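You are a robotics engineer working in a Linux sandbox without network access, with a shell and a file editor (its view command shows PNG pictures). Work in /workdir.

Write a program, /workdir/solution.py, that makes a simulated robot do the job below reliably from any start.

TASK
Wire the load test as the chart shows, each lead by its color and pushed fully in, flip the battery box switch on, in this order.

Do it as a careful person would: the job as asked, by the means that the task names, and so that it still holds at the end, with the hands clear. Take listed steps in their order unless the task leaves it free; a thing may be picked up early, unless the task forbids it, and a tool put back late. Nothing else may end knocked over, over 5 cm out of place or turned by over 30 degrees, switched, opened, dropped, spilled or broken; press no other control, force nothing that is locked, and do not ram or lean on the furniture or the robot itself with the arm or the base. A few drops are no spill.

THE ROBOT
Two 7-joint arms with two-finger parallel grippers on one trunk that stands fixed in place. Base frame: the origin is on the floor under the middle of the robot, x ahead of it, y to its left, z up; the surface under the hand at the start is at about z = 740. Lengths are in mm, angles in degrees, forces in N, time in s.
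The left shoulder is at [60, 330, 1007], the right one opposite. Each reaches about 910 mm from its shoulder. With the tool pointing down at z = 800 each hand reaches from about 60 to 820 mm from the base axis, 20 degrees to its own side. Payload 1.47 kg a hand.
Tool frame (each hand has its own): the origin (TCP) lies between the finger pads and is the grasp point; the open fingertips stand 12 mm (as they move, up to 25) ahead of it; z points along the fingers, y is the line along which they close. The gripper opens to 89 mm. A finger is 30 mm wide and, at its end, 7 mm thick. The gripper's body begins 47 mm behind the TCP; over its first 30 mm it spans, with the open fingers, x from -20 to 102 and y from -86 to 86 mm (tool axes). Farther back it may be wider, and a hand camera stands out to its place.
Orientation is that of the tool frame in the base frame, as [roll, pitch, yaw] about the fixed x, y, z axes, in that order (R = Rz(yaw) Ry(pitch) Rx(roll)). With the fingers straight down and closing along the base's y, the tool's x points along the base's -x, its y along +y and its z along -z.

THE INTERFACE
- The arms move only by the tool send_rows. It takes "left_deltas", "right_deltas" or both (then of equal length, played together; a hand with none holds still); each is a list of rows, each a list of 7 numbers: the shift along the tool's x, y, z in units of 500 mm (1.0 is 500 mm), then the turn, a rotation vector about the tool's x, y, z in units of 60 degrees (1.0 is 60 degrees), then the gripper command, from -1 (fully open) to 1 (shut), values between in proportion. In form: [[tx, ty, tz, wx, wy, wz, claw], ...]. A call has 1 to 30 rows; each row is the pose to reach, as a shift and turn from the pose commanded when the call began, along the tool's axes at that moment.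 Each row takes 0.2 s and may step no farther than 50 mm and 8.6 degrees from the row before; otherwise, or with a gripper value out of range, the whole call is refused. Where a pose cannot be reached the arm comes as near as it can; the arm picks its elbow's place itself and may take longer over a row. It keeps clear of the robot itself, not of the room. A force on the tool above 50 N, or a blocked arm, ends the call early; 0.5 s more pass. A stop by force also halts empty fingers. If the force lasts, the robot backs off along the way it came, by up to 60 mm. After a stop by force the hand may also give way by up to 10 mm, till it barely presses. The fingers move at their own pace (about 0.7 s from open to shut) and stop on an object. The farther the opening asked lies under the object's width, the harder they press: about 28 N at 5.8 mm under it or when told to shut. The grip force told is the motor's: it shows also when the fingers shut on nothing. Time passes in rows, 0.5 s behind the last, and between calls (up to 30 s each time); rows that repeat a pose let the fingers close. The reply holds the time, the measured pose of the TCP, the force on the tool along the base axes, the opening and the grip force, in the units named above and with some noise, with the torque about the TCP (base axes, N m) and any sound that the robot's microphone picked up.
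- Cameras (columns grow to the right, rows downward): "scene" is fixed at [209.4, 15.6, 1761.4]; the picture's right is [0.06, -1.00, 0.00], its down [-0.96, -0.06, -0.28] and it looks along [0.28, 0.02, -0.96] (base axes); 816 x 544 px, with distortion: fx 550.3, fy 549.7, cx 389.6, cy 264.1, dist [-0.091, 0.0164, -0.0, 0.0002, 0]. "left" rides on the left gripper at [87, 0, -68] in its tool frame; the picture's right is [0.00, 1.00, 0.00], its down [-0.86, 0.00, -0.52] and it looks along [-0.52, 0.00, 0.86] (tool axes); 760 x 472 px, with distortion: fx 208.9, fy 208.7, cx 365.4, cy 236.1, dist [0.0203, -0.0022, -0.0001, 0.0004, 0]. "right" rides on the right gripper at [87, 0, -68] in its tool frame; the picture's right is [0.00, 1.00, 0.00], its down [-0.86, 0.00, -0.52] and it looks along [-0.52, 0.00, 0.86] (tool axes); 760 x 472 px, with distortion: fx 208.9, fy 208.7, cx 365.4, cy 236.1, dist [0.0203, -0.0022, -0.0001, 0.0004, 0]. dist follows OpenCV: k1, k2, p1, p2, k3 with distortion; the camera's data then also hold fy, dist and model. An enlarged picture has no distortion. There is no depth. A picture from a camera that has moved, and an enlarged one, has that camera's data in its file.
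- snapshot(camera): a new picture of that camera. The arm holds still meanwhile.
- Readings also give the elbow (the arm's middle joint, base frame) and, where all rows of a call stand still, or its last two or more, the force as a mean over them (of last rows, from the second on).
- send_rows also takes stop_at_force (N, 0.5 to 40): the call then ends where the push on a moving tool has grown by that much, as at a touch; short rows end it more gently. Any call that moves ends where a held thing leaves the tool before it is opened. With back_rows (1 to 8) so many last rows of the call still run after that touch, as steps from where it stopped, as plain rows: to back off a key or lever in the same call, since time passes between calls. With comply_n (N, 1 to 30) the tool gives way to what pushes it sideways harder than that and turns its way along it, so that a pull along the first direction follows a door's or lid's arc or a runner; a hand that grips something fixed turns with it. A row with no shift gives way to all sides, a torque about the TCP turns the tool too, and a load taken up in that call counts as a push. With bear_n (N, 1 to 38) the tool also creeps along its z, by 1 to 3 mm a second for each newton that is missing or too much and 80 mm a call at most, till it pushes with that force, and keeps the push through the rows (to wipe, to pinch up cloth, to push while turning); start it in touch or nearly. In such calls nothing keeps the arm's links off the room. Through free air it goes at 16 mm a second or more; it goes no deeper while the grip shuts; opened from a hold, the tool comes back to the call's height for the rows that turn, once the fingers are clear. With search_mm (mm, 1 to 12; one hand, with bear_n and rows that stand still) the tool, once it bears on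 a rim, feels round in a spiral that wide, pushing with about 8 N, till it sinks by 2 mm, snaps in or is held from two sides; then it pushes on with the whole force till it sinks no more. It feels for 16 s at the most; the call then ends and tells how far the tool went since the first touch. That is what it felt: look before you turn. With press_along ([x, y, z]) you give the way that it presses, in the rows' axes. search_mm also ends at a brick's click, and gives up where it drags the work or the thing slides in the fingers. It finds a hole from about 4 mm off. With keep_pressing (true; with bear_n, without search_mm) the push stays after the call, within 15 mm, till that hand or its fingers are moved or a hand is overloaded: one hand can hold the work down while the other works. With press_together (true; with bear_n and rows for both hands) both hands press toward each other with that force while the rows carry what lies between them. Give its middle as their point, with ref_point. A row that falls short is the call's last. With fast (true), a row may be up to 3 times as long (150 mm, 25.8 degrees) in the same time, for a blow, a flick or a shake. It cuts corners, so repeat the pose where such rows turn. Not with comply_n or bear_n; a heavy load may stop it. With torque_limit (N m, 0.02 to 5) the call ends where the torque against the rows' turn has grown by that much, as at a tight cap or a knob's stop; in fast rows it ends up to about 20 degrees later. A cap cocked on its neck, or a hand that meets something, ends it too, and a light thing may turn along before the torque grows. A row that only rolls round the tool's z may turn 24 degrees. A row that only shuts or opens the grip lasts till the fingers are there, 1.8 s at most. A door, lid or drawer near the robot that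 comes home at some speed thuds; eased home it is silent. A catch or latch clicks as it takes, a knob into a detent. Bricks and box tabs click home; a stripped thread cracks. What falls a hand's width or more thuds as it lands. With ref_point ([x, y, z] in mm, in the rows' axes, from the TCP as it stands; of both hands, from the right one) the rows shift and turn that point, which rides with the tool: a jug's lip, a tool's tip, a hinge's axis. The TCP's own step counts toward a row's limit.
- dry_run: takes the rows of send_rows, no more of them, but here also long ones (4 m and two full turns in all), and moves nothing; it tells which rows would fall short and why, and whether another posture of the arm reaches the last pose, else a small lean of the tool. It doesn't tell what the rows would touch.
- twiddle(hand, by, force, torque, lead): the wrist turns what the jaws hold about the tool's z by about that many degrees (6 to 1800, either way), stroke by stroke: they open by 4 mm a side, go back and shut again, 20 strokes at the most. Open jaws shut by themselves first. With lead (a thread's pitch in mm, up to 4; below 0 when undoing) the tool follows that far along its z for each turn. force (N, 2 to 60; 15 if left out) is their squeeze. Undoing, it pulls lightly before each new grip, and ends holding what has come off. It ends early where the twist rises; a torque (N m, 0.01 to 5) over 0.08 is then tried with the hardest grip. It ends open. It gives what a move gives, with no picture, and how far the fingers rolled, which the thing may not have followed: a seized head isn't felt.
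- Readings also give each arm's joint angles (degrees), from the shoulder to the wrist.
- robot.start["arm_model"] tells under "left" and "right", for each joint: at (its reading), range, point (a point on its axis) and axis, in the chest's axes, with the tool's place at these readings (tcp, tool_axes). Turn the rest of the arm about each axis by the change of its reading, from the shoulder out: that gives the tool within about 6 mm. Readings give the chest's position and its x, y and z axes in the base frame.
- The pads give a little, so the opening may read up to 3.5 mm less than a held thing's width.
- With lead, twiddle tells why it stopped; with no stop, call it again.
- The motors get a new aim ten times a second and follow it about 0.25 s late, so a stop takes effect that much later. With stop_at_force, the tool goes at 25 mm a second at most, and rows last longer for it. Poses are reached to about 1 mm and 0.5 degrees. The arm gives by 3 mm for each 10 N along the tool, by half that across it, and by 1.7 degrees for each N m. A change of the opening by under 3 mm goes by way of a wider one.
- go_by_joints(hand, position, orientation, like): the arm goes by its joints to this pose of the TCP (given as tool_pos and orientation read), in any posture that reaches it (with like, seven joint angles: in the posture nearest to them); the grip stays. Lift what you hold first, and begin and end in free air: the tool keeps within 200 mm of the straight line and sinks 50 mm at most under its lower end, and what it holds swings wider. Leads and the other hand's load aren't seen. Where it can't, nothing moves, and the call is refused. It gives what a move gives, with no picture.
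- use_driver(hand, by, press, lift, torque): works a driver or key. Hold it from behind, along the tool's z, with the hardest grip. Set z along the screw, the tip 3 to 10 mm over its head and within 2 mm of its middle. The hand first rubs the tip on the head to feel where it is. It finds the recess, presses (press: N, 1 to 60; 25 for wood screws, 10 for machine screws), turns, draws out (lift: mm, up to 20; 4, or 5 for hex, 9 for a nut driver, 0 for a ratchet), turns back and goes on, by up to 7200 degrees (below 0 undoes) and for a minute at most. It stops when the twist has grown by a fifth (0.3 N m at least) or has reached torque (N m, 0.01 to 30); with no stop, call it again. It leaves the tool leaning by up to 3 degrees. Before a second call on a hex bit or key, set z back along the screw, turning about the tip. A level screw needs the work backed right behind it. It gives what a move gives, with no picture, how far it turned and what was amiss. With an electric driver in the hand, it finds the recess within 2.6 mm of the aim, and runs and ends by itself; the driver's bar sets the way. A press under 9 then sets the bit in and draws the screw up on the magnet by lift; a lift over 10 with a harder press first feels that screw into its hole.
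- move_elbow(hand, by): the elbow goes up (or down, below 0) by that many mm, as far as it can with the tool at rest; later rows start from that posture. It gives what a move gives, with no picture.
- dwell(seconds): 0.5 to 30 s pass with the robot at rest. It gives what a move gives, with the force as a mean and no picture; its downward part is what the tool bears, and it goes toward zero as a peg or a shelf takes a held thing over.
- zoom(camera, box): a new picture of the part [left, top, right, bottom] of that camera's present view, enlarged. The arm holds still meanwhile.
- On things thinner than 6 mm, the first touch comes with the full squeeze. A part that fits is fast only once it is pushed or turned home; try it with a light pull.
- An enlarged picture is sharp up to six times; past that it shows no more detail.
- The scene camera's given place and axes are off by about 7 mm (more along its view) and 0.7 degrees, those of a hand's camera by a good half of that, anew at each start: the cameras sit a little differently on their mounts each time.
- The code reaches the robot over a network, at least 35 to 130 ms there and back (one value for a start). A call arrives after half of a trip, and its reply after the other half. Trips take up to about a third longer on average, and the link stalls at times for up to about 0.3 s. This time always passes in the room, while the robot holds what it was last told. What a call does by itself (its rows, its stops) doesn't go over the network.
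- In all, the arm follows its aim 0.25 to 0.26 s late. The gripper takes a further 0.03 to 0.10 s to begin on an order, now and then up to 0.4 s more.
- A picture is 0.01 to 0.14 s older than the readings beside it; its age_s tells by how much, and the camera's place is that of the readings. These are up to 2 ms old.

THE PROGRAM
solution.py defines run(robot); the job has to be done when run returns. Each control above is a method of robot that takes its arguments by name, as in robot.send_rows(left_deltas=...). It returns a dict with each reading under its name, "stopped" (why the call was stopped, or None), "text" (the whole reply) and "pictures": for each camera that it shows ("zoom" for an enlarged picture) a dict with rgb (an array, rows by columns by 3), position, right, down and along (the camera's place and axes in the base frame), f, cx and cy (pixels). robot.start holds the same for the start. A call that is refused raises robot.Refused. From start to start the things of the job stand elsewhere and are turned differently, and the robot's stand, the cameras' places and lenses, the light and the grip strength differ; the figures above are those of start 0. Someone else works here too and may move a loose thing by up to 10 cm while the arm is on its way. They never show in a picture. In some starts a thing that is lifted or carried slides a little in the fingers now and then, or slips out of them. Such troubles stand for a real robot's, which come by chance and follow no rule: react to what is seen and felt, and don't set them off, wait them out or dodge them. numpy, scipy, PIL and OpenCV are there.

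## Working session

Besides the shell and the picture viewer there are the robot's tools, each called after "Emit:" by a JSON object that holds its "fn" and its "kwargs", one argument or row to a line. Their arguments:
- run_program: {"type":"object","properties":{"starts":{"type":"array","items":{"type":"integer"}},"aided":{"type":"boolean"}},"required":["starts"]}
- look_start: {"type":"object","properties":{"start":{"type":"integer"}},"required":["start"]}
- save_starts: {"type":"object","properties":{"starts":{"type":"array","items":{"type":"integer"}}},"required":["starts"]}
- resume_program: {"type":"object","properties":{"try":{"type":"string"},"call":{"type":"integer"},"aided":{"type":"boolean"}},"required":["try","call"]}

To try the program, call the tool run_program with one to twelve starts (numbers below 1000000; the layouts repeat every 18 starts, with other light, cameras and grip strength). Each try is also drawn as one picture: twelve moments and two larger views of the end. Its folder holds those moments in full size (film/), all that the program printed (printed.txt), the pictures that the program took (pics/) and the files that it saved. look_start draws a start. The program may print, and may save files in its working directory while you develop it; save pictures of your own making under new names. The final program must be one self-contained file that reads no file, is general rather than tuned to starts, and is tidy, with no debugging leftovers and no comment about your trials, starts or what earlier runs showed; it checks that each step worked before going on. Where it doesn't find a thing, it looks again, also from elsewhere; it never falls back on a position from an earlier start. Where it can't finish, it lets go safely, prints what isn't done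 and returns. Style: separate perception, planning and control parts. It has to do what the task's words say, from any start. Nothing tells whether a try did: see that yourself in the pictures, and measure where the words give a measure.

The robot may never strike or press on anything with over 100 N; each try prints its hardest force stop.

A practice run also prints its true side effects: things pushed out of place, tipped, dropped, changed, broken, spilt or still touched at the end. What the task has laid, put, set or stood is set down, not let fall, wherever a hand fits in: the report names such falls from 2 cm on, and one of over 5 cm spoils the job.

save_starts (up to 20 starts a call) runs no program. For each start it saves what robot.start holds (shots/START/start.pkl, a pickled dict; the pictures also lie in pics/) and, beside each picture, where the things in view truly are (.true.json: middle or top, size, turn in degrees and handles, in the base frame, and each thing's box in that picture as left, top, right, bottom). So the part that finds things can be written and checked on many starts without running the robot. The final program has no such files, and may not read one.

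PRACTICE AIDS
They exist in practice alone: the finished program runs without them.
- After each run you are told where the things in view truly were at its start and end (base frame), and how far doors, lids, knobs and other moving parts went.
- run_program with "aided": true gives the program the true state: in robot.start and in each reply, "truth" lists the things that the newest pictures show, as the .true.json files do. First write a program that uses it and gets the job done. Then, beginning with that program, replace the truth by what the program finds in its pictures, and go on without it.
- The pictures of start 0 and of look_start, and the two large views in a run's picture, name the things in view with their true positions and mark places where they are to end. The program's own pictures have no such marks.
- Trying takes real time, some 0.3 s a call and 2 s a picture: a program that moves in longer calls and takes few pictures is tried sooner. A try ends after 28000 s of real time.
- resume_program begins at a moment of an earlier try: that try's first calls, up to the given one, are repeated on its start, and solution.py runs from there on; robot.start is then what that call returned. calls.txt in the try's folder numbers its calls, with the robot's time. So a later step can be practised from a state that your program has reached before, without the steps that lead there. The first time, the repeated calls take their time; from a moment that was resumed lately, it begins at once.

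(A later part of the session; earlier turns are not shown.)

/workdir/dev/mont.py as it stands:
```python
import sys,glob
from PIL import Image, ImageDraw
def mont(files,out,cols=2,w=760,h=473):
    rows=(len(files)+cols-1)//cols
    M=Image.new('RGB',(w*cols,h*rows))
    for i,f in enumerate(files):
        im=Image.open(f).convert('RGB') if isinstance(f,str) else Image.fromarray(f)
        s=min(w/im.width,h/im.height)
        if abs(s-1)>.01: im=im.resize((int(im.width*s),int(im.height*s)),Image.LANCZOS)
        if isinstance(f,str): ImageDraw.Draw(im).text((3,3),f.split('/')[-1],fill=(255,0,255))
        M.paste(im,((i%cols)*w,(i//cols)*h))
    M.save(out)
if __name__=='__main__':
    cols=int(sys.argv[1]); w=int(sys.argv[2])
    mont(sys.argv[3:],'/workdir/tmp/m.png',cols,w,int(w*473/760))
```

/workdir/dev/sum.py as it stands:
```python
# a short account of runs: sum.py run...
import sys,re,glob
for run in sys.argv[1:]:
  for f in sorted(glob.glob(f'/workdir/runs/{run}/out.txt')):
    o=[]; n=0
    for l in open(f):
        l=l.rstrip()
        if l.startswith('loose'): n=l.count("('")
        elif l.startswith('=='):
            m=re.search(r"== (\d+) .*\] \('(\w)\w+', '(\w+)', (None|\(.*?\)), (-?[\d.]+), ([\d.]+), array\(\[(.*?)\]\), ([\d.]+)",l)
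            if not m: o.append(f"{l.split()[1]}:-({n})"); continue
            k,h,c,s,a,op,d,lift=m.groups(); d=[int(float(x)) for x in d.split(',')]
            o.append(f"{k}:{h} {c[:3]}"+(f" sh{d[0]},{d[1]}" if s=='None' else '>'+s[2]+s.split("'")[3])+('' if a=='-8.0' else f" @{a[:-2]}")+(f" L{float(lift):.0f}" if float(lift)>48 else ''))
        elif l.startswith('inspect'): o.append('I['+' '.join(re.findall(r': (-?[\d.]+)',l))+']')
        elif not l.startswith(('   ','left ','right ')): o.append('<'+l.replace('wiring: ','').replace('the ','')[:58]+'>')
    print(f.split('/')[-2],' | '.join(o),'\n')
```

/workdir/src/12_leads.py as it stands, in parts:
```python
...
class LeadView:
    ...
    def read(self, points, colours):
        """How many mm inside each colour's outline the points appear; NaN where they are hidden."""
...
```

Emit:
{"fn": "run_program", "kwargs": {
  "starts": [73,74,76,78,79,80,81,83,84,85,87,88],
  "aided": true
}}

```text
start 73: the program ran to its end; ended at 1402 s after 791 calls; force stops 0; side effects: none; picture: runs/014_start73/film.png
truly, at the start (base frame, mm): black banana lead middle [420.0, 9.0, 742.0]; black rig plug middle [533.0, 20.0, 745.0], turned 82.0 degrees; black rig plug middle [526.0, -31.0, 745.0], turned 82.0 degrees; red banana lead middle [487.0, -111.0, 742.0]; red rig plug middle [599.0, -93.0, 745.0], turned 86.0 degrees; red rig plug middle [596.0, -145.0, 745.0], turned 86.0 degrees; yellow banana lead middle [464.0, 162.0, 742.0]; yellow rig plug middle [578.0, 167.0, 745.0], turned 80.0 degrees; yellow rig plug middle [569.0, 116.0, 745.0], turned 80.0 degrees; orange banana lead middle [426.0, -363.0, 742.0]; orange rig plug middle [521.0, -304.0, 745.0], turned 113.0 degrees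; orange rig plug middle [541.0, -351.0, 745.0], turned 113.0 degrees; blue banana lead middle [474.0, -226.0, 742.0]; blue rig plug middle [588.0, -211.0, 745.0], turned 84.0 degrees; blue rig plug middle [583.0, -262.0, 745.0], turned 84.0 degrees; battery box switch middle [671.0, 127.0, 827.0], turned to -12.0 degrees (shut -12.0, open 12.0)
truly, at the end (base frame, mm): black banana lead middle [591.0, 18.0, 779.0]; black rig plug middle [636.0, 105.0, 782.0], turned 92.0 degrees; black rig plug middle [650.0, -96.0, 782.0], turned 86.0 degrees; red banana lead middle [552.0, 85.0, 764.0]; red rig plug middle [649.0, 16.0, 782.0], turned 83.0 degrees; red rig plug middle [634.0, 145.0, 782.0], turned 92.0 degrees; yellow banana lead middle [553.0, -81.0, 763.0]; yellow rig plug middle [648.0, -136.0, 782.0], turned 86.0 degrees; yellow rig plug middle [645.0, -23.0, 782.0], turned 83.0 degrees; orange banana lead middle [533.0, -230.0, 764.0]; orange rig plug middle [646.0, -176.0, 782.0], turned 86.0 degrees; orange rig plug middle [631.0, -303.0, 782.0], turned 93.0 degrees; blue banana lead middle [533.0, -268.0, 762.0]; blue rig plug middle [643.0, -216.0, 782.0], turned 86.0 degrees; blue rig plug middle [632.0, -343.0, 782.0], turned 92.0 degrees; battery box switch middle [671.0, 126.0, 827.0], turned to 12.0 degrees (shut -12.0, open 12.0)
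truly, parts that move: battery box switch turns from -12 (shut) to 12 (open) degrees: -12 at the start, -12 to 12 on the way, 12 at the end

start 74: the program ran to its end; ended at 1427 s after 864 calls; force stops 0; side effects: none; picture: runs/014_start74/film.png
truly, at the start (base frame, mm): black banana lead middle [452.0, 154.0, 742.0]; black rig plug middle [566.0, 154.0, 745.0], turned 77.0 degrees; black rig plug middle [554.0, 103.0, 745.0], turned 77.0 degrees; red banana lead middle [488.0, -23.0, 744.0]; red rig plug middle [587.0, 37.0, 745.0], turned 109.0 degrees; red rig plug middle [601.0, -13.0, 745.0], turned 106.0 degrees; yellow banana lead middle [485.0, 236.0, 742.0]; yellow rig plug middle [596.0, 265.0, 745.0], turned 92.0 degrees; yellow rig plug middle [597.0, 213.0, 745.0], turned 92.0 degrees; orange banana lead middle [415.0, -191.0, 742.0]; orange rig plug middle [529.0, -187.0, 745.0], turned 79.0 degrees; orange rig plug middle [519.0, -238.0, 745.0], turned 79.0 degrees; blue banana lead middle [448.0, -95.0, 743.0]; blue rig plug middle [560.0, -93.0, 745.0], turned 78.0 degrees; blue rig plug middle [554.0, -138.0, 745.0], turned 79.0 degrees; battery box switch middle [677.0, 241.0, 827.0], turned to -12.0 degrees (shut -12.0, open 12.0)
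truly, at the end (base frame, mm): black banana lead middle [553.0, 106.0, 761.0]; black rig plug middle [643.0, 217.0, 782.0], turned 96.0 degrees; black rig plug middle [652.0, 1.0, 782.0], turned 90.0 degrees; red banana lead middle [456.0, 126.0, 762.0]; red rig plug middle [650.0, 115.0, 782.0], turned 90.0 degrees; red rig plug middle [313.0, 98.0, 679.0], turned -20.0 degrees; yellow banana lead middle [557.0, 12.0, 764.0]; yellow rig plug middle [652.0, -39.0, 782.0], turned 90.0 degrees; yellow rig plug middle [650.0, 75.0, 782.0], turned 90.0 degrees; orange banana lead middle [539.0, -131.0, 762.0]; orange rig plug middle [652.0, -79.0, 782.0], turned 90.0 degrees; orange rig plug middle [639.0, -199.0, 782.0], turned 84.0 degrees; blue banana lead middle [537.0, -173.0, 763.0]; blue rig plug middle [652.0, -119.0, 782.0], turned 90.0 degrees; blue rig plug middle [635.0, -238.0, 782.0], turned 84.0 degrees; battery box switch middle [677.0, 241.0, 827.0], turned to -12.0 degrees (shut -12.0, open 12.0)
truly, parts that move: battery box switch turns from -12 (shut) to 12 (open) degrees: -12 at the start, -12 to -12 on the way, -12 at the end

start 76: the program ran to its end; ended at 815 s after 480 calls; force stops 0; side effects: none; picture: runs/014_start76/film.png
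truly, at the start (base frame, mm): black banana lead middle [369.0, 96.0, 742.0]; black rig plug middle [483.0, 97.0, 745.0], turned 77.0 degrees; black rig plug middle [471.0, 46.0, 745.0], turned 77.0 degrees; red banana lead middle [402.0, -45.0, 742.0]; red rig plug middle [507.0, -1.0, 745.0], turned 100.0 degrees; red rig plug middle [516.0, -52.0, 745.0], turned 100.0 degrees; yellow banana lead middle [385.0, 207.0, 742.0]; yellow rig plug middle [499.0, 209.0, 745.0], turned 78.0 degrees; yellow rig plug middle [488.0, 158.0, 745.0], turned 78.0 degrees; orange banana lead middle [376.0, -302.0, 742.0]; orange rig plug middle [481.0, -258.0, 745.0], turned 100.0 degrees; orange rig plug middle [490.0, -309.0, 745.0], turned 100.0 degrees; blue banana lead middle [426.0, -189.0, 742.0]; blue rig plug middle [510.0, -112.0, 745.0], turned 120.0 degrees; blue rig plug middle [535.0, -157.0, 745.0], turned 120.0 degrees; battery box switch middle [623.0, 177.0, 827.0], turned to -12.0 degrees (shut -12.0, open 12.0)
truly, at the end (base frame, mm): black banana lead middle [498.0, 52.0, 761.0]; black rig plug middle [587.0, 156.0, 782.0], turned 92.0 degrees; black rig plug middle [602.0, -47.0, 782.0], turned 90.0 degrees; red banana lead middle [487.0, 126.0, 762.0]; red rig plug middle [586.0, 196.0, 782.0], turned 91.0 degrees; red rig plug middle [600.0, 71.0, 782.0], turned 91.0 degrees; yellow banana lead middle [509.0, -36.0, 765.0]; yellow rig plug middle [601.0, -87.0, 782.0], turned 89.0 degrees; yellow rig plug middle [601.0, 31.0, 782.0], turned 91.0 degrees; orange banana lead middle [494.0, -189.0, 764.0]; orange rig plug middle [601.0, -128.0, 782.0], turned 90.0 degrees; orange rig plug middle [601.0, -254.0, 782.0], turned 88.0 degrees; blue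 banana lead middle [494.0, -227.0, 762.0]; blue rig plug middle [601.0, -167.0, 782.0], turned 89.0 degrees; blue rig plug middle [599.0, -294.0, 782.0], turned 88.0 degrees; battery box switch middle [623.0, 176.0, 827.0], turned to 12.0 degrees (shut -12.0, open 12.0)
truly, parts that move: battery box switch turns from -12 (shut) to 12 (open) degrees: -12 at the start, -12 to 12 on the way, 12 at the end

start 78: the program ran to its end; ended at 2374 s after 1390 calls; force stops 0; side effects: none; picture: runs/014_start78/film.png
truly, at the start (base frame, mm): black banana lead middle [360.0, 134.0, 742.0]; black rig plug middle [473.0, 127.0, 745.0], turned 78.0 degrees; black rig plug middle [460.0, 81.0, 745.0], turned 75.0 degrees; red banana lead middle [347.0, 8.0, 742.0]; red rig plug middle [460.0, 26.0, 745.0], turned 86.0 degrees; red rig plug middle [456.0, -26.0, 745.0], turned 86.0 degrees; yellow banana lead middle [358.0, 182.0, 744.0]; yellow rig plug middle [441.0, 257.0, 745.0], turned 122.0 degrees; yellow rig plug middle [467.0, 215.0, 745.0], turned 119.0 degrees; orange banana lead middle [343.0, -252.0, 742.0]; orange rig plug middle [446.0, -203.0, 745.0], turned 102.0 degrees; orange rig plug middle [457.0, -254.0, 745.0], turned 102.0 degrees; blue banana lead middle [329.0, -114.0, 742.0]; blue rig plug middle [443.0, -105.0, 745.0], turned 81.0 degrees; blue rig plug middle [435.0, -156.0, 745.0], turned 81.0 degrees; battery box switch middle [548.0, 228.0, 827.0], turned to -12.0 degrees (shut -12.0, open 12.0)
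truly, at the end (base frame, mm): black banana lead middle [402.0, -14.0, 752.0]; black rig plug middle [383.0, 100.0, 746.0], turned 138.0 degrees; black rig plug middle [552.0, 2.0, 782.0], turned 90.0 degrees; red banana lead middle [482.0, 227.0, 765.0]; red rig plug middle [552.0, 118.0, 782.0], turned 90.0 degrees; red rig plug middle [513.0, 249.0, 782.0], turned 88.0 degrees; yellow banana lead middle [445.0, 25.0, 763.0]; yellow rig plug middle [551.0, 78.0, 782.0], turned 90.0 degrees; yellow rig plug middle [552.0, -38.0, 782.0], turned 90.0 degrees; orange banana lead middle [441.0, -140.0, 762.0]; orange rig plug middle [551.0, -78.0, 782.0], turned 90.0 degrees; orange rig plug middle [541.0, -204.0, 782.0], turned 96.0 degrees; blue banana lead middle [443.0, -176.0, 763.0]; blue rig plug middle [551.0, -118.0, 782.0], turned 90.0 degrees; blue rig plug middle [545.0, -243.0, 782.0], turned 96.0 degrees; battery box switch middle [549.0, 229.0, 827.0], turned to -12.0 degrees (shut -12.0, open 12.0)
truly, parts that move: battery box switch turns from -12 (shut) to 12 (open) degrees: -12 at the start, -12 to -12 on the way, -12 at the end

start 79: the program ran to its end; ended at 1288 s after 753 calls; force stops 0; side effects: none; picture: runs/014_start79/film.png
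truly, at the start (base frame, mm): black banana lead middle [299.0, 212.0, 742.0]; black rig plug middle [410.0, 185.0, 745.0], turned 63.0 degrees; black rig plug middle [386.0, 139.0, 745.0], turned 63.0 degrees; red banana lead middle [325.0, 93.0, 742.0]; red rig plug middle [438.0, 77.0, 745.0], turned 69.0 degrees; red rig plug middle [419.0, 29.0, 745.0], turned 69.0 degrees; yellow banana lead middle [276.0, 304.0, 742.0]; yellow rig plug middle [390.0, 313.0, 745.0], turned 81.0 degrees; yellow rig plug middle [382.0, 262.0, 745.0], turned 81.0 degrees; orange banana lead middle [316.0, -200.0, 742.0]; orange rig plug middle [422.0, -158.0, 745.0], turned 98.0 degrees; orange rig plug middle [430.0, -209.0, 745.0], turned 98.0 degrees; blue banana lead middle [291.0, -102.0, 742.0]; blue rig plug middle [385.0, -36.0, 745.0], turned 112.0 degrees; blue rig plug middle [404.0, -84.0, 745.0], turned 112.0 degrees; battery box switch middle [499.0, 279.0, 827.0], turned to -12.0 degrees (shut -12.0, open 12.0)
truly, at the end (base frame, mm): black banana lead middle [387.0, 145.0, 762.0]; black rig plug middle [465.0, 254.0, 782.0], turned 98.0 degrees; black rig plug middle [501.0, 51.0, 782.0], turned 89.0 degrees; red banana lead middle [377.0, 214.0, 762.0]; red rig plug middle [460.0, 294.0, 782.0], turned 98.0 degrees; red rig plug middle [502.0, 168.0, 782.0], turned 90.0 degrees; yellow banana lead middle [418.0, 51.0, 765.0]; yellow rig plug middle [500.0, 12.0, 782.0], turned 88.0 degrees; yellow rig plug middle [502.0, 128.0, 782.0], turned 90.0 degrees; orange banana lead middle [390.0, -77.0, 763.0]; orange rig plug middle [500.0, -28.0, 782.0], turned 89.0 degrees; orange rig plug middle [494.0, -144.0, 782.0], turned 79.0 degrees; blue banana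 lead middle [386.0, -112.0, 762.0]; blue rig plug middle [499.0, -68.0, 782.0], turned 89.0 degrees; blue rig plug middle [486.0, -183.0, 782.0], turned 79.0 degrees; battery box switch middle [499.0, 278.0, 827.0], turned to 12.0 degrees (shut -12.0, open 12.0)
truly, parts that move: battery box switch turns from -12 (shut) to 12 (open) degrees: -12 at the start, -12 to 12 on the way, 12 at the end

start 80: the program ran to its end; ended at 902 s after 525 calls; force stops 0; side effects: none; picture: runs/014_start80/film.png
truly, at the start (base frame, mm): black banana lead middle [500.0, 101.0, 742.0]; black rig plug middle [614.0, 89.0, 745.0], turned 71.0 degrees; black rig plug middle [597.0, 40.0, 745.0], turned 71.0 degrees; red banana lead middle [498.0, -11.0, 742.0]; red rig plug middle [612.0, -5.0, 745.0], turned 80.0 degrees; red rig plug middle [603.0, -57.0, 745.0], turned 80.0 degrees; yellow banana lead middle [480.0, 211.0, 742.0]; yellow rig plug middle [590.0, 241.0, 745.0], turned 92.0 degrees; yellow rig plug middle [592.0, 189.0, 745.0], turned 92.0 degrees; orange banana lead middle [426.0, -296.0, 743.0]; orange rig plug middle [502.0, -211.0, 746.0], turned 127.0 degrees; orange rig plug middle [532.0, -253.0, 745.0], turned 125.0 degrees; blue banana lead middle [505.0, -203.0, 742.0]; blue rig plug middle [605.0, -148.0, 745.0], turned 105.0 degrees; blue rig plug middle [619.0, -198.0, 745.0], turned 105.0 degrees; battery box switch middle [727.0, 173.0, 827.0], turned to -12.0 degrees (shut -12.0, open 12.0)
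truly, at the end (base frame, mm): black banana lead middle [597.0, 52.0, 761.0]; black rig plug middle [692.0, 150.0, 782.0], turned 93.0 degrees; black rig plug middle [699.0, -47.0, 782.0], turned 86.0 degrees; red banana lead middle [589.0, 123.0, 762.0]; red rig plug middle [690.0, 190.0, 782.0], turned 93.0 degrees; red rig plug middle [701.0, 67.0, 782.0], turned 91.0 degrees; yellow banana lead middle [609.0, -39.0, 765.0]; yellow rig plug middle [697.0, -87.0, 782.0], turned 86.0 degrees; yellow rig plug middle [701.0, 27.0, 782.0], turned 91.0 degrees; orange banana lead middle [587.0, -184.0, 763.0]; orange rig plug middle [694.0, -127.0, 782.0], turned 87.0 degrees; orange rig plug middle [693.0, -248.0, 782.0], turned 89.0 degrees; blue banana lead middle [586.0, -225.0, 762.0]; blue rig plug middle [692.0, -167.0, 782.0], turned 86.0 degrees; blue rig plug middle [692.0, -287.0, 782.0], turned 89.0 degrees; battery box switch middle [727.0, 172.0, 827.0], turned to 12.0 degrees (shut -12.0, open 12.0)
truly, parts that move: battery box switch turns from -12 (shut) to 12 (open) degrees: -12 at the start, -12 to 12 on the way, 12 at the end

start 81: the program ran to its end; ended at 822 s after 469 calls; force stops 0; side effects: none; picture: runs/014_start81/film.png
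truly, at the start (base frame, mm): black banana lead middle [498.0, 121.0, 742.0]; black rig plug middle [601.0, 171.0, 745.0], turned 102.0 degrees; black rig plug middle [612.0, 120.0, 745.0], turned 102.0 degrees; red banana lead middle [525.0, 5.0, 742.0]; red rig plug middle [629.0, 53.0, 745.0], turned 102.0 degrees; red rig plug middle [639.0, 2.0, 745.0], turned 102.0 degrees; yellow banana lead middle [456.0, 242.0, 742.0]; yellow rig plug middle [569.0, 257.0, 745.0], turned 85.0 degrees; yellow rig plug middle [564.0, 205.0, 745.0], turned 85.0 degrees; orange banana lead middle [418.0, -121.0, 743.0]; orange rig plug middle [529.0, -160.0, 746.0], turned 59.0 degrees; orange rig plug middle [491.0, -205.0, 746.0], turned 57.0 degrees; blue banana lead middle [516.0, -157.0, 742.0]; blue rig plug middle [620.0, -109.0, 745.0], turned 101.0 degrees; blue rig plug middle [630.0, -160.0, 745.0], turned 101.0 degrees; battery box switch middle [715.0, 231.0, 827.0], turned to -12.0 degrees (shut -12.0, open 12.0)
truly, at the end (base frame, mm): black banana lead middle [597.0, 107.0, 759.0]; black rig plug middle [677.0, 214.0, 782.0], turned 84.0 degrees; black rig plug middle [702.0, 2.0, 782.0], turned 90.0 degrees; red banana lead middle [606.0, 198.0, 772.0]; red rig plug middle [701.0, 116.0, 782.0], turned 91.0 degrees; red rig plug middle [681.0, 254.0, 782.0], turned 84.0 degrees; yellow banana lead middle [608.0, 14.0, 765.0]; yellow rig plug middle [702.0, -38.0, 782.0], turned 90.0 degrees; yellow rig plug middle [701.0, 76.0, 782.0], turned 91.0 degrees; orange banana lead middle [588.0, -137.0, 763.0]; orange rig plug middle [702.0, -78.0, 782.0], turned 90.0 degrees; orange rig plug middle [685.0, -203.0, 782.0], turned 94.0 degrees; blue banana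 lead middle [589.0, -177.0, 762.0]; blue rig plug middle [702.0, -118.0, 782.0], turned 90.0 degrees; blue rig plug middle [687.0, -243.0, 782.0], turned 93.0 degrees; battery box switch middle [715.0, 230.0, 827.0], turned to 12.0 degrees (shut -12.0, open 12.0)
truly, parts that move: battery box switch turns from -12 (shut) to 12 (open) degrees: -12 at the start, -12 to 12 on the way, 12 at the end

start 83: the program ran to its end; ended at 891 s after 507 calls; force stops 0; side effects: none; picture: runs/014_start83/film.png
truly, at the start (base frame, mm): black banana lead middle [463.0, 212.0, 743.0]; black rig plug middle [572.0, 202.0, 745.0], turned 73.0 degrees; black rig plug middle [565.0, 156.0, 745.0], turned 70.0 degrees; red banana lead middle [418.0, 59.0, 742.0]; red rig plug middle [532.0, 72.0, 745.0], turned 84.0 degrees; red rig plug middle [526.0, 21.0, 745.0], turned 84.0 degrees; yellow banana lead middle [444.0, 279.0, 742.0]; yellow rig plug middle [555.0, 308.0, 745.0], turned 92.0 degrees; yellow rig plug middle [555.0, 263.0, 745.0], turned 96.0 degrees; orange banana lead middle [335.0, -102.0, 740.0]; orange rig plug middle [434.0, -127.0, 745.0], turned 62.0 degrees; orange rig plug middle [441.0, -158.0, 745.0], turned 66.0 degrees; blue banana lead middle [435.0, -64.0, 742.0]; blue rig plug middle [548.0, -44.0, 745.0], turned 87.0 degrees; blue rig plug middle [544.0, -95.0, 745.0], turned 87.0 degrees; battery box switch middle [662.0, 287.0, 827.0], turned to -12.0 degrees (shut -12.0, open 12.0)
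truly, at the end (base frame, mm): black banana lead middle [546.0, 148.0, 760.0]; black rig plug middle [630.0, 260.0, 782.0], turned 100.0 degrees; black rig plug middle [652.0, 51.0, 782.0], turned 90.0 degrees; red banana lead middle [541.0, 235.0, 764.0]; red rig plug middle [641.0, 171.0, 782.0], turned 89.0 degrees; red rig plug middle [623.0, 300.0, 782.0], turned 100.0 degrees; yellow banana lead middle [556.0, 61.0, 764.0]; yellow rig plug middle [652.0, 11.0, 782.0], turned 90.0 degrees; yellow rig plug middle [640.0, 131.0, 782.0], turned 89.0 degrees; orange banana lead middle [543.0, -88.0, 763.0]; orange rig plug middle [652.0, -29.0, 782.0], turned 90.0 degrees; orange rig plug middle [647.0, -148.0, 782.0], turned 90.0 degrees; blue banana lead middle [543.0, -125.0, 762.0]; blue rig plug middle [652.0, -69.0, 782.0], turned 90.0 degrees; blue rig plug middle [647.0, -188.0, 782.0], turned 89.0 degrees; battery box switch middle [663.0, 286.0, 827.0], turned to 12.0 degrees (shut -12.0, open 12.0)
truly, parts that move: battery box switch turns from -12 (shut) to 12 (open) degrees: -12 at the start, -12 to 12 on the way, 12 at the end

start 84: the program ran to its end; ended at 881 s after 499 calls; force stops 0; side effects: none; picture: runs/014_start84/film.png
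truly, at the start (base frame, mm): black banana lead middle [467.0, 80.0, 742.0]; black rig plug middle [573.0, 121.0, 745.0], turned 98.0 degrees; black rig plug middle [580.0, 70.0, 745.0], turned 98.0 degrees; red banana lead middle [478.0, -36.0, 742.0]; red rig plug middle [579.0, 19.0, 745.0], turned 106.0 degrees; red rig plug middle [593.0, -32.0, 745.0], turned 106.0 degrees; yellow banana lead middle [482.0, 264.0, 742.0]; yellow rig plug middle [596.0, 270.0, 745.0], turned 80.0 degrees; yellow rig plug middle [587.0, 219.0, 745.0], turned 80.0 degrees; orange banana lead middle [496.0, -167.0, 742.0]; orange rig plug middle [609.0, -159.0, 745.0], turned 87.0 degrees; orange rig plug middle [602.0, -209.0, 745.0], turned 81.0 degrees; blue banana lead middle [472.0, -104.0, 743.0]; blue rig plug middle [581.0, -69.0, 745.0], turned 97.0 degrees; blue rig plug middle [585.0, -119.0, 745.0], turned 91.0 degrees; battery box switch middle [712.0, 228.0, 827.0], turned to -12.0 degrees (shut -12.0, open 12.0)
truly, at the end (base frame, mm): black banana lead middle [581.0, 111.0, 760.0]; black rig plug middle [674.0, 210.0, 782.0], turned 86.0 degrees; black rig plug middle [680.0, 6.0, 782.0], turned 87.0 degrees; red banana lead middle [602.0, 168.0, 769.0]; red rig plug middle [702.0, 118.0, 782.0], turned 90.0 degrees; red rig plug middle [677.0, 249.0, 782.0], turned 87.0 degrees; yellow banana lead middle [599.0, 19.0, 767.0]; yellow rig plug middle [678.0, -34.0, 782.0], turned 87.0 degrees; yellow rig plug middle [702.0, 78.0, 782.0], turned 90.0 degrees; orange banana lead middle [575.0, -136.0, 762.0]; orange rig plug middle [676.0, -74.0, 782.0], turned 87.0 degrees; orange rig plug middle [685.0, -200.0, 782.0], turned 86.0 degrees; blue banana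 lead middle [572.0, -176.0, 763.0]; blue rig plug middle [674.0, -114.0, 782.0], turned 87.0 degrees; blue rig plug middle [682.0, -239.0, 782.0], turned 85.0 degrees; battery box switch middle [712.0, 227.0, 827.0], turned to 12.0 degrees (shut -12.0, open 12.0)
truly, parts that move: battery box switch turns from -12 (shut) to 12 (open) degrees: -12 at the start, -12 to 12 on the way, 12 at the end

start 85: the program ran to its end; ended at 900 s after 503 calls; force stops 0; side effects: none; picture: runs/014_start85/film.png
truly, at the start (base frame, mm): black banana lead middle [401.0, 244.0, 742.0]; black rig plug middle [515.0, 256.0, 745.0], turned 83.0 degrees; black rig plug middle [508.0, 205.0, 745.0], turned 83.0 degrees; red banana lead middle [377.0, 98.0, 742.0]; red rig plug middle [485.0, 137.0, 745.0], turned 97.0 degrees; red rig plug middle [491.0, 85.0, 745.0], turned 97.0 degrees; yellow banana lead middle [341.0, 348.0, 742.0]; yellow rig plug middle [454.0, 335.0, 745.0], turned 71.0 degrees; yellow rig plug middle [437.0, 286.0, 745.0], turned 71.0 degrees; orange banana lead middle [417.0, -87.0, 742.0]; orange rig plug middle [529.0, -62.0, 745.0], turned 90.0 degrees; orange rig plug middle [528.0, -114.0, 745.0], turned 90.0 degrees; blue banana lead middle [433.0, 29.0, 742.0]; blue rig plug middle [548.0, 29.0, 745.0], turned 77.0 degrees; blue rig plug middle [536.0, -21.0, 745.0], turned 77.0 degrees; battery box switch middle [633.0, 336.0, 827.0], turned to -12.0 degrees (shut -12.0, open 12.0)
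truly, at the end (base frame, mm): black banana lead middle [503.0, 213.0, 761.0]; black rig plug middle [596.0, 316.0, 782.0], turned 89.0 degrees; black rig plug middle [598.0, 105.0, 782.0], turned 88.0 degrees; red banana lead middle [500.0, 305.0, 764.0]; red rig plug middle [581.0, 228.0, 782.0], turned 87.0 degrees; red rig plug middle [597.0, 356.0, 782.0], turned 89.0 degrees; yellow banana lead middle [497.0, 119.0, 763.0]; yellow rig plug middle [597.0, 65.0, 782.0], turned 88.0 degrees; yellow rig plug middle [579.0, 188.0, 782.0], turned 87.0 degrees; orange banana lead middle [492.0, -39.0, 762.0]; orange rig plug middle [596.0, 25.0, 782.0], turned 88.0 degrees; orange rig plug middle [600.0, -100.0, 782.0], turned 91.0 degrees; blue banana lead middle [491.0, -79.0, 764.0]; blue rig plug middle [595.0, -15.0, 782.0], turned 87.0 degrees; blue rig plug middle [601.0, -140.0, 782.0], turned 91.0 degrees; battery box switch middle [633.0, 335.0, 827.0], turned to 12.0 degrees (shut -12.0, open 12.0)
truly, parts that move: battery box switch turns from -12 (shut) to 12 (open) degrees: -12 at the start, -12 to 12 on the way, 12 at the end

start 87: the program ran to its end; ended at 1017 s after 574 calls; force stops 0; side effects: none; picture: runs/014_start87/film.png
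truly, at the start (base frame, mm): black banana lead middle [328.0, 10.0, 742.0]; black rig plug middle [429.0, 61.0, 745.0], turned 104.0 degrees; black rig plug middle [442.0, 11.0, 745.0], turned 104.0 degrees; red banana lead middle [342.0, -86.0, 742.0]; red rig plug middle [444.0, -33.0, 745.0], turned 104.0 degrees; red rig plug middle [456.0, -84.0, 745.0], turned 104.0 degrees; yellow banana lead middle [382.0, 202.0, 742.0]; yellow rig plug middle [495.0, 217.0, 745.0], turned 84.0 degrees; yellow rig plug middle [490.0, 166.0, 745.0], turned 84.0 degrees; orange banana lead middle [323.0, -234.0, 742.0]; orange rig plug middle [429.0, -275.0, 745.0], turned 56.0 degrees; orange rig plug middle [400.0, -318.0, 745.0], turned 56.0 degrees; blue banana lead middle [374.0, -159.0, 742.0]; blue rig plug middle [486.0, -137.0, 745.0], turned 88.0 degrees; blue rig plug middle [484.0, -189.0, 745.0], turned 88.0 degrees; battery box switch middle [570.0, 139.0, 827.0], turned to -12.0 degrees (shut -12.0, open 12.0)
truly, at the end (base frame, mm): black banana lead middle [449.0, 4.0, 762.0]; black rig plug middle [536.0, 115.0, 782.0], turned 95.0 degrees; black rig plug middle [551.0, -98.0, 782.0], turned 90.0 degrees; red banana lead middle [436.0, 94.0, 764.0]; red rig plug middle [512.0, 20.0, 782.0], turned 96.0 degrees; red rig plug middle [532.0, 155.0, 782.0], turned 95.0 degrees; yellow banana lead middle [442.0, -96.0, 763.0]; yellow rig plug middle [551.0, -138.0, 782.0], turned 91.0 degrees; yellow rig plug middle [516.0, -20.0, 782.0], turned 96.0 degrees; orange banana lead middle [445.0, -234.0, 762.0]; orange rig plug middle [551.0, -178.0, 782.0], turned 91.0 degrees; orange rig plug middle [552.0, -297.0, 782.0], turned 91.0 degrees; blue banana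 lead middle [445.0, -275.0, 762.0]; blue rig plug middle [552.0, -218.0, 782.0], turned 90.0 degrees; blue rig plug middle [552.0, -337.0, 782.0], turned 89.0 degrees; battery box switch middle [570.0, 138.0, 827.0], turned to 12.0 degrees (shut -12.0, open 12.0)
truly, parts that move: battery box switch turns from -12 (shut) to 12 (open) degrees: -12 at the start, -12 to 12 on the way, 12 at the end

start 88: the program ran to its end; ended at 847 s after 505 calls; force stops 0; side effects: none; picture: runs/014_start88/film.png
truly, at the start (base frame, mm): black banana lead middle [479.0, 77.0, 742.0]; black rig plug middle [591.0, 94.0, 745.0], turned 85.0 degrees; black rig plug middle [587.0, 43.0, 745.0], turned 85.0 degrees; red banana lead middle [433.0, -50.0, 742.0]; red rig plug middle [546.0, -38.0, 745.0], turned 83.0 degrees; red rig plug middle [540.0, -90.0, 745.0], turned 83.0 degrees; yellow banana lead middle [460.0, 228.0, 742.0]; yellow rig plug middle [570.0, 258.0, 745.0], turned 92.0 degrees; yellow rig plug middle [571.0, 206.0, 745.0], turned 92.0 degrees; orange banana lead middle [461.0, -254.0, 742.0]; orange rig plug middle [575.0, -255.0, 745.0], turned 76.0 degrees; orange rig plug middle [563.0, -306.0, 745.0], turned 76.0 degrees; blue banana lead middle [476.0, -160.0, 742.0]; blue rig plug middle [588.0, -137.0, 745.0], turned 88.0 degrees; blue rig plug middle [587.0, -189.0, 745.0], turned 88.0 degrees; battery box switch middle [663.0, 180.0, 827.0], turned to -12.0 degrees (shut -12.0, open 12.0)
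truly, at the end (base frame, mm): black banana lead middle [544.0, 45.0, 760.0]; black rig plug middle [631.0, 154.0, 782.0], turned 100.0 degrees; black rig plug middle [652.0, -47.0, 782.0], turned 90.0 degrees; red banana lead middle [546.0, 130.0, 766.0]; red rig plug middle [648.0, 69.0, 782.0], turned 90.0 degrees; red rig plug middle [624.0, 194.0, 782.0], turned 100.0 degrees; yellow banana lead middle [556.0, -35.0, 764.0]; yellow rig plug middle [652.0, -87.0, 782.0], turned 90.0 degrees; yellow rig plug middle [648.0, 30.0, 782.0], turned 90.0 degrees; orange banana lead middle [545.0, -186.0, 763.0]; orange rig plug middle [652.0, -127.0, 782.0], turned 90.0 degrees; orange rig plug middle [652.0, -247.0, 782.0], turned 90.0 degrees; blue banana lead middle [545.0, -226.0, 762.0]; blue rig plug middle [652.0, -167.0, 782.0], turned 90.0 degrees; blue rig plug middle [651.0, -286.0, 782.0], turned 89.0 degrees; battery box switch middle [663.0, 180.0, 827.0], turned to 12.0 degrees (shut -12.0, open 12.0)
truly, parts that move: battery box switch turns from -12 (shut) to 12 (open) degrees: -12 at the start, -12 to 12 on the way, 12 at the end
```

```bash
cd /workdir; python dev/sum.py '014*' | sed 's/I\[[^]]*\]/I/g; s/hand was stopped: stopped in row//g; s/<Done[^>]*>/DONE/' | cut -c1-1900
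```

```text
014_start73 0:r red sh-107,8 | 1:r bla>cIN- | 2:l yel sh-126,24 | 3:l bla>b- | 4:l red>aIN @-14 | <plug didn't snap in> | I | 5:l red>aIN @-9 | <left  12 (left hand): forc> | I | 6:l red>aIN @-9 | 7:l red>b+ L48 | 8:r yel>aOUT | 9:r yel>cIN+ | 10:r blu sh-154,16 | 11:r ora sh-77,-32 | 12:r blu>cOUT- | 13:r blu sh13,16 | 14:r blu sh-12,16 | 15:r blu sh4,32 | 16:r blu sh12,16 | 17:r blu sh10,24 | 18:r ora>cOUT+ | 19:r ora>l+ | 20:r blu sh-21,8 | 21:r blu sh19,-8 | 22:r blu sh15,-16 | 23:r blu>l- | I | DONE | <real 1812 cpu 147> 

014_start74 0:l red sh-92,-32 | 1:l red sh-97,-24 | 2:l yel sh-81,0 | 3:l bla>b- | 4:l bla>cIN- | 5:l yel>aOUT | 6:l yel>cIN+ L48 | 7:l red>aIN | 8:r red sh-73,72 @-107 | <right  7 (right hand): for> | I | 9:-(4) | 10:r blu sh-47,24 | 11:-(4) | I | 12:r ora>cOUT+ | 13:-(3) | I | 14:r ora>l+ | 15:-(2) | I | 16:r blu>l- | 17:-(1) | I | 18:l blu>cOUT- | 19:-(0) | I | 20:-(0) | 21:-(0) | <no plug was found that can be taken> | I | 22:-(0) | 23:l red>aIN @-9 | 24:-(0) | I | 25:l yel>aOUT @-9 | 26:-(0) | I | 27:-(0) | 28:-(0) | <no plug was found that can be taken> | I | 29:-(0) | 30:-(0) | 31:-(0) | <no plug was found that can be taken> | <Not done: red plug is not in battery +.> | <Not done: switch is not on.> | <real 1822 cpu 199> 

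014_start76 0:l red sh-121,-16 | 1:l bla>b- | 2:r bla>cIN- | 3:l yel sh-93,24 | 4:l red>b+ | 5:r red>aIN | 6:l yel>aOUT | 7:l yel>cIN+ @-5 | 8:r ora sh-72,-24 | 9:r blu>l- | 10:r blu>cOUT- | 11:r ora>cOUT+ | 12:r ora>l+ | I | DONE | <real 1134 cpu 79> 

014_start78 0:l red sh-68,0 | 1:r yel sh-139,-144 | 2:l bla>cIN- | 3:l bla sh-32,-16 | 4:l bla sh-16,-16 | 5:l bla sh16,16 | 6:l bla sh-16,-16 | 7:l bla sh-16,-16 | 8:l bla sh15,16 | 9:r blu sh-106,16 | 10:r blu sh-45,16 | 11:l ora>cOUT+ | 12:r ora>l+ | 13:r blu>cOUT- | 14:r blu sh-19,8 | 15:r blu sh21,-8 | 16:r blu sh-14,16 | 17:r blu sh21,-8 | 18:l red sh-29,144 @4 | 19:r red sh-98,32 @-5 | 20:l yel>aOUT @-5 | 21:r yel sh-3,48 @-23 | 22:r yel>cIN+ | 23:r red>aIN @-14 | 24:r red>b+ | 25:l bla sh-43,-32 | 26:l bla sh-20,-8 | 27:l bla sh-14,-16 | 28:l bla sh18,16 | 29:l bla sh17,-16 | 30:l bla sh-16,-16 | 31:-(1) | I | 32:r blu>l- | 33:l bla sh-42,-24 @-14 | 34:l bla sh-21,8 | 35:l bla sh-24,-8 | 36:l bla sh-23,-8 | 37:l bla sh15,16 | 38:l bla sh-16,-16 | 39:l bla sh16,16 | 40:l bla sh-16,-16 | 41:l bla sh-16,-16 | 42:l bla sh-15,-16 | 43:-(0) | I | 44:l bla sh-33,-24 | 45:l bla sh-22,8 | 46:l bla sh-23,-8 | 47:l bla sh-15,-16 | 48:l bla sh22,8 | 49:l bla sh-16,-16 | <Not done: black plug is not in battery -.> | <Not done: switch is not on.> | <real 3070 cpu 357> 

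014_start79 0:l red sh-151,56 | 1:r ora sh-112,-24 | 2:r blu>l- | 3:l blu>cOUT- | 4:l bla sh-131,56 | 5:l bla sh-59,8 | 6:l bla sh-49,8 | 7:l bla sh-45,8 | 8:l yel sh-96,16 | <lead is no longer where it was seen> | I | 9:l yel sh-88,16 | 10:l yel sh-20,16 | 11:l red>b+ @-11 | <lead is no longer where it was seen> | I | 12:l red>b+ @-11 | 13:r red>aIN | 14:l yel>aOUT | 15:l yel>cIN+ | 16:r ora sh-48,-24 @-43 | 17:r ora>cOUT+ | 18:r ora>l+ | 19:l bla sh-56,32 @-43 | 20:l bla>b- | 21:r bla>cIN- @-5 L48 | <plug didn't snap in> | I | 22:l bla>cIN- @-9 | I | DONE | <real 1947 cpu 144> 

014_start80 0:r red sh-102,16 | 1:l bla>b- | 2:r bla>cIN- | 3:l yel sh-73,0 | 4:l red>b+ | 5:l red>aIN | 6:l yel>aOUT | 7:l yel sh-52,-56 | 8:r yel>cIN+ | 9:r ora sh-37,-24 | 10:r blu>cOUT- | 11:r blu>l- | 12:r ora sh-64,-8 @16 | 13:r ora>cOUT+ | 14:r ora>l+ | I | DONE | <real 1220 cpu 89> 

014_start81 0:l red sh-137,-32 | 1:l red sh-102,0 | 2:l bla>b- | 3:r bla>cIN- | 4:l yel>aOUT | 5:l yel>cIN+ | 6:l red>aIN | 7:l red>b+ | 8:r ora sh-50,80 | 9:r blu>cOUT- | 10:r blu>l- | 11:r ora>cOUT+ | 12:r ora>l+ | I | DONE | <real 1172 cpu 80> 

014_start83 0:r blu>cOUT- | 1:r blu>l- | 2:l bla sh-10,-24 @10 | 3:l red sh-40,0 | 4:l bla>b- | 5:l bla>cIN- | 6:l yel sh-128,-8 | 7:l red>aIN | 8:l red>b+ | 9:l yel>aOUT | 10:l yel>cIN+ | 11:r ora sh-5,32 @-43 | 12:r ora>l+ @-14 | 13:l ora>cOUT+ | I | DONE | <real 1184 cpu 86> 

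014_start84 0:l red sh-38,-16 | 1:l yel sh-101,16 | 2:l bla>cIN- | 3:l bla>b- | 4:l red>aIN | 5:l red>b+ L48 | 6:l yel>aOUT | 7:l yel>cIN+ L48 | 8:r blu sh-109,8 | 9:r blu sh-48,8 | 10:r ora>l+ | 11:r ora>cOUT+ | 12:r blu>l- | 13:r blu>cOUT- | I | DONE | <real 1208 cpu 88> 

014_start85 0:l red sh-105,-24 | 1:l bla>b- | 2:l bla>cIN- | 3:l red sh-69,0 | 4:l yel>aOUT | 5:l yel>cIN+ | 6:l red>aIN | 7:l red>b+ @-14 | 8:r blu sh-148,32 | 9:r blu sh-66,16 | 10:r ora>l+ | 11:l ora>cOUT+ | 12:l blu>l- | 13:l blu>cOUT- | I | DONE | <real 1218 cpu 85> 

014_start87 0:r red sh-129,-24 | 1:r red sh-77,-8 | 2:l bla>b- | 3:l bla>cIN- | 4:r blu sh-108,16 | 5:r ora>cOUT+ | 6:l blu sh-69,-56 | 7:r ora sh25,8 | 8:r ora sh24,0 | 9:r ora>l+ | 10:r blu>cOUT- | 11:r blu>l- | 12:l yel sh-67,8 | 13:r red>aIN | 14:r red>b+ | 15:l yel>aOUT L48 | 16:l yel>cIN+ L52 | I | DONE | <real 1817 cpu 116> 

014_start88 0:r red sh-61,8 | 1:l bla>b- | 2:r bla>cIN- | 3:l red>aIN | 4:l red>b+ | 5:r ora sh-146,32 | 6:r blu>l- | 7:-(4) | I | 8:r blu>cOUT- | 9:l yel>aOUT L52 | 10:l yel>cIN+ L52 | 11:r ora sh-42,-24 @-23 | 12:r ora>cOUT+ | 13:r ora>l+ | I | DONE | <real 1175 cpu 84> 
```

```bash
cd /workdir && cat > dev/mm.py <<'E'
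# montage of maps: mm.py run:k,k run:k ...
exec(open('/workdir/dev/lib.py').read())
F=[(a.split(':')[0],int(k)) for a in sys.argv[1:] for k in a.split(':')[1].split(',')]
mont([cv2.imread(glob.glob(f'/workdir/runs/*start{r}/map{k:02d}.png')[-1])[...,::-1].copy() for r,k in F],'/workdir/tmp/m.png',3,594,280)
E
python dev/mm.py 74:6,7,8,9 78:2,3,14,25 73:12,13,20 79:4,5,8,19
```

```text
(no output)
```

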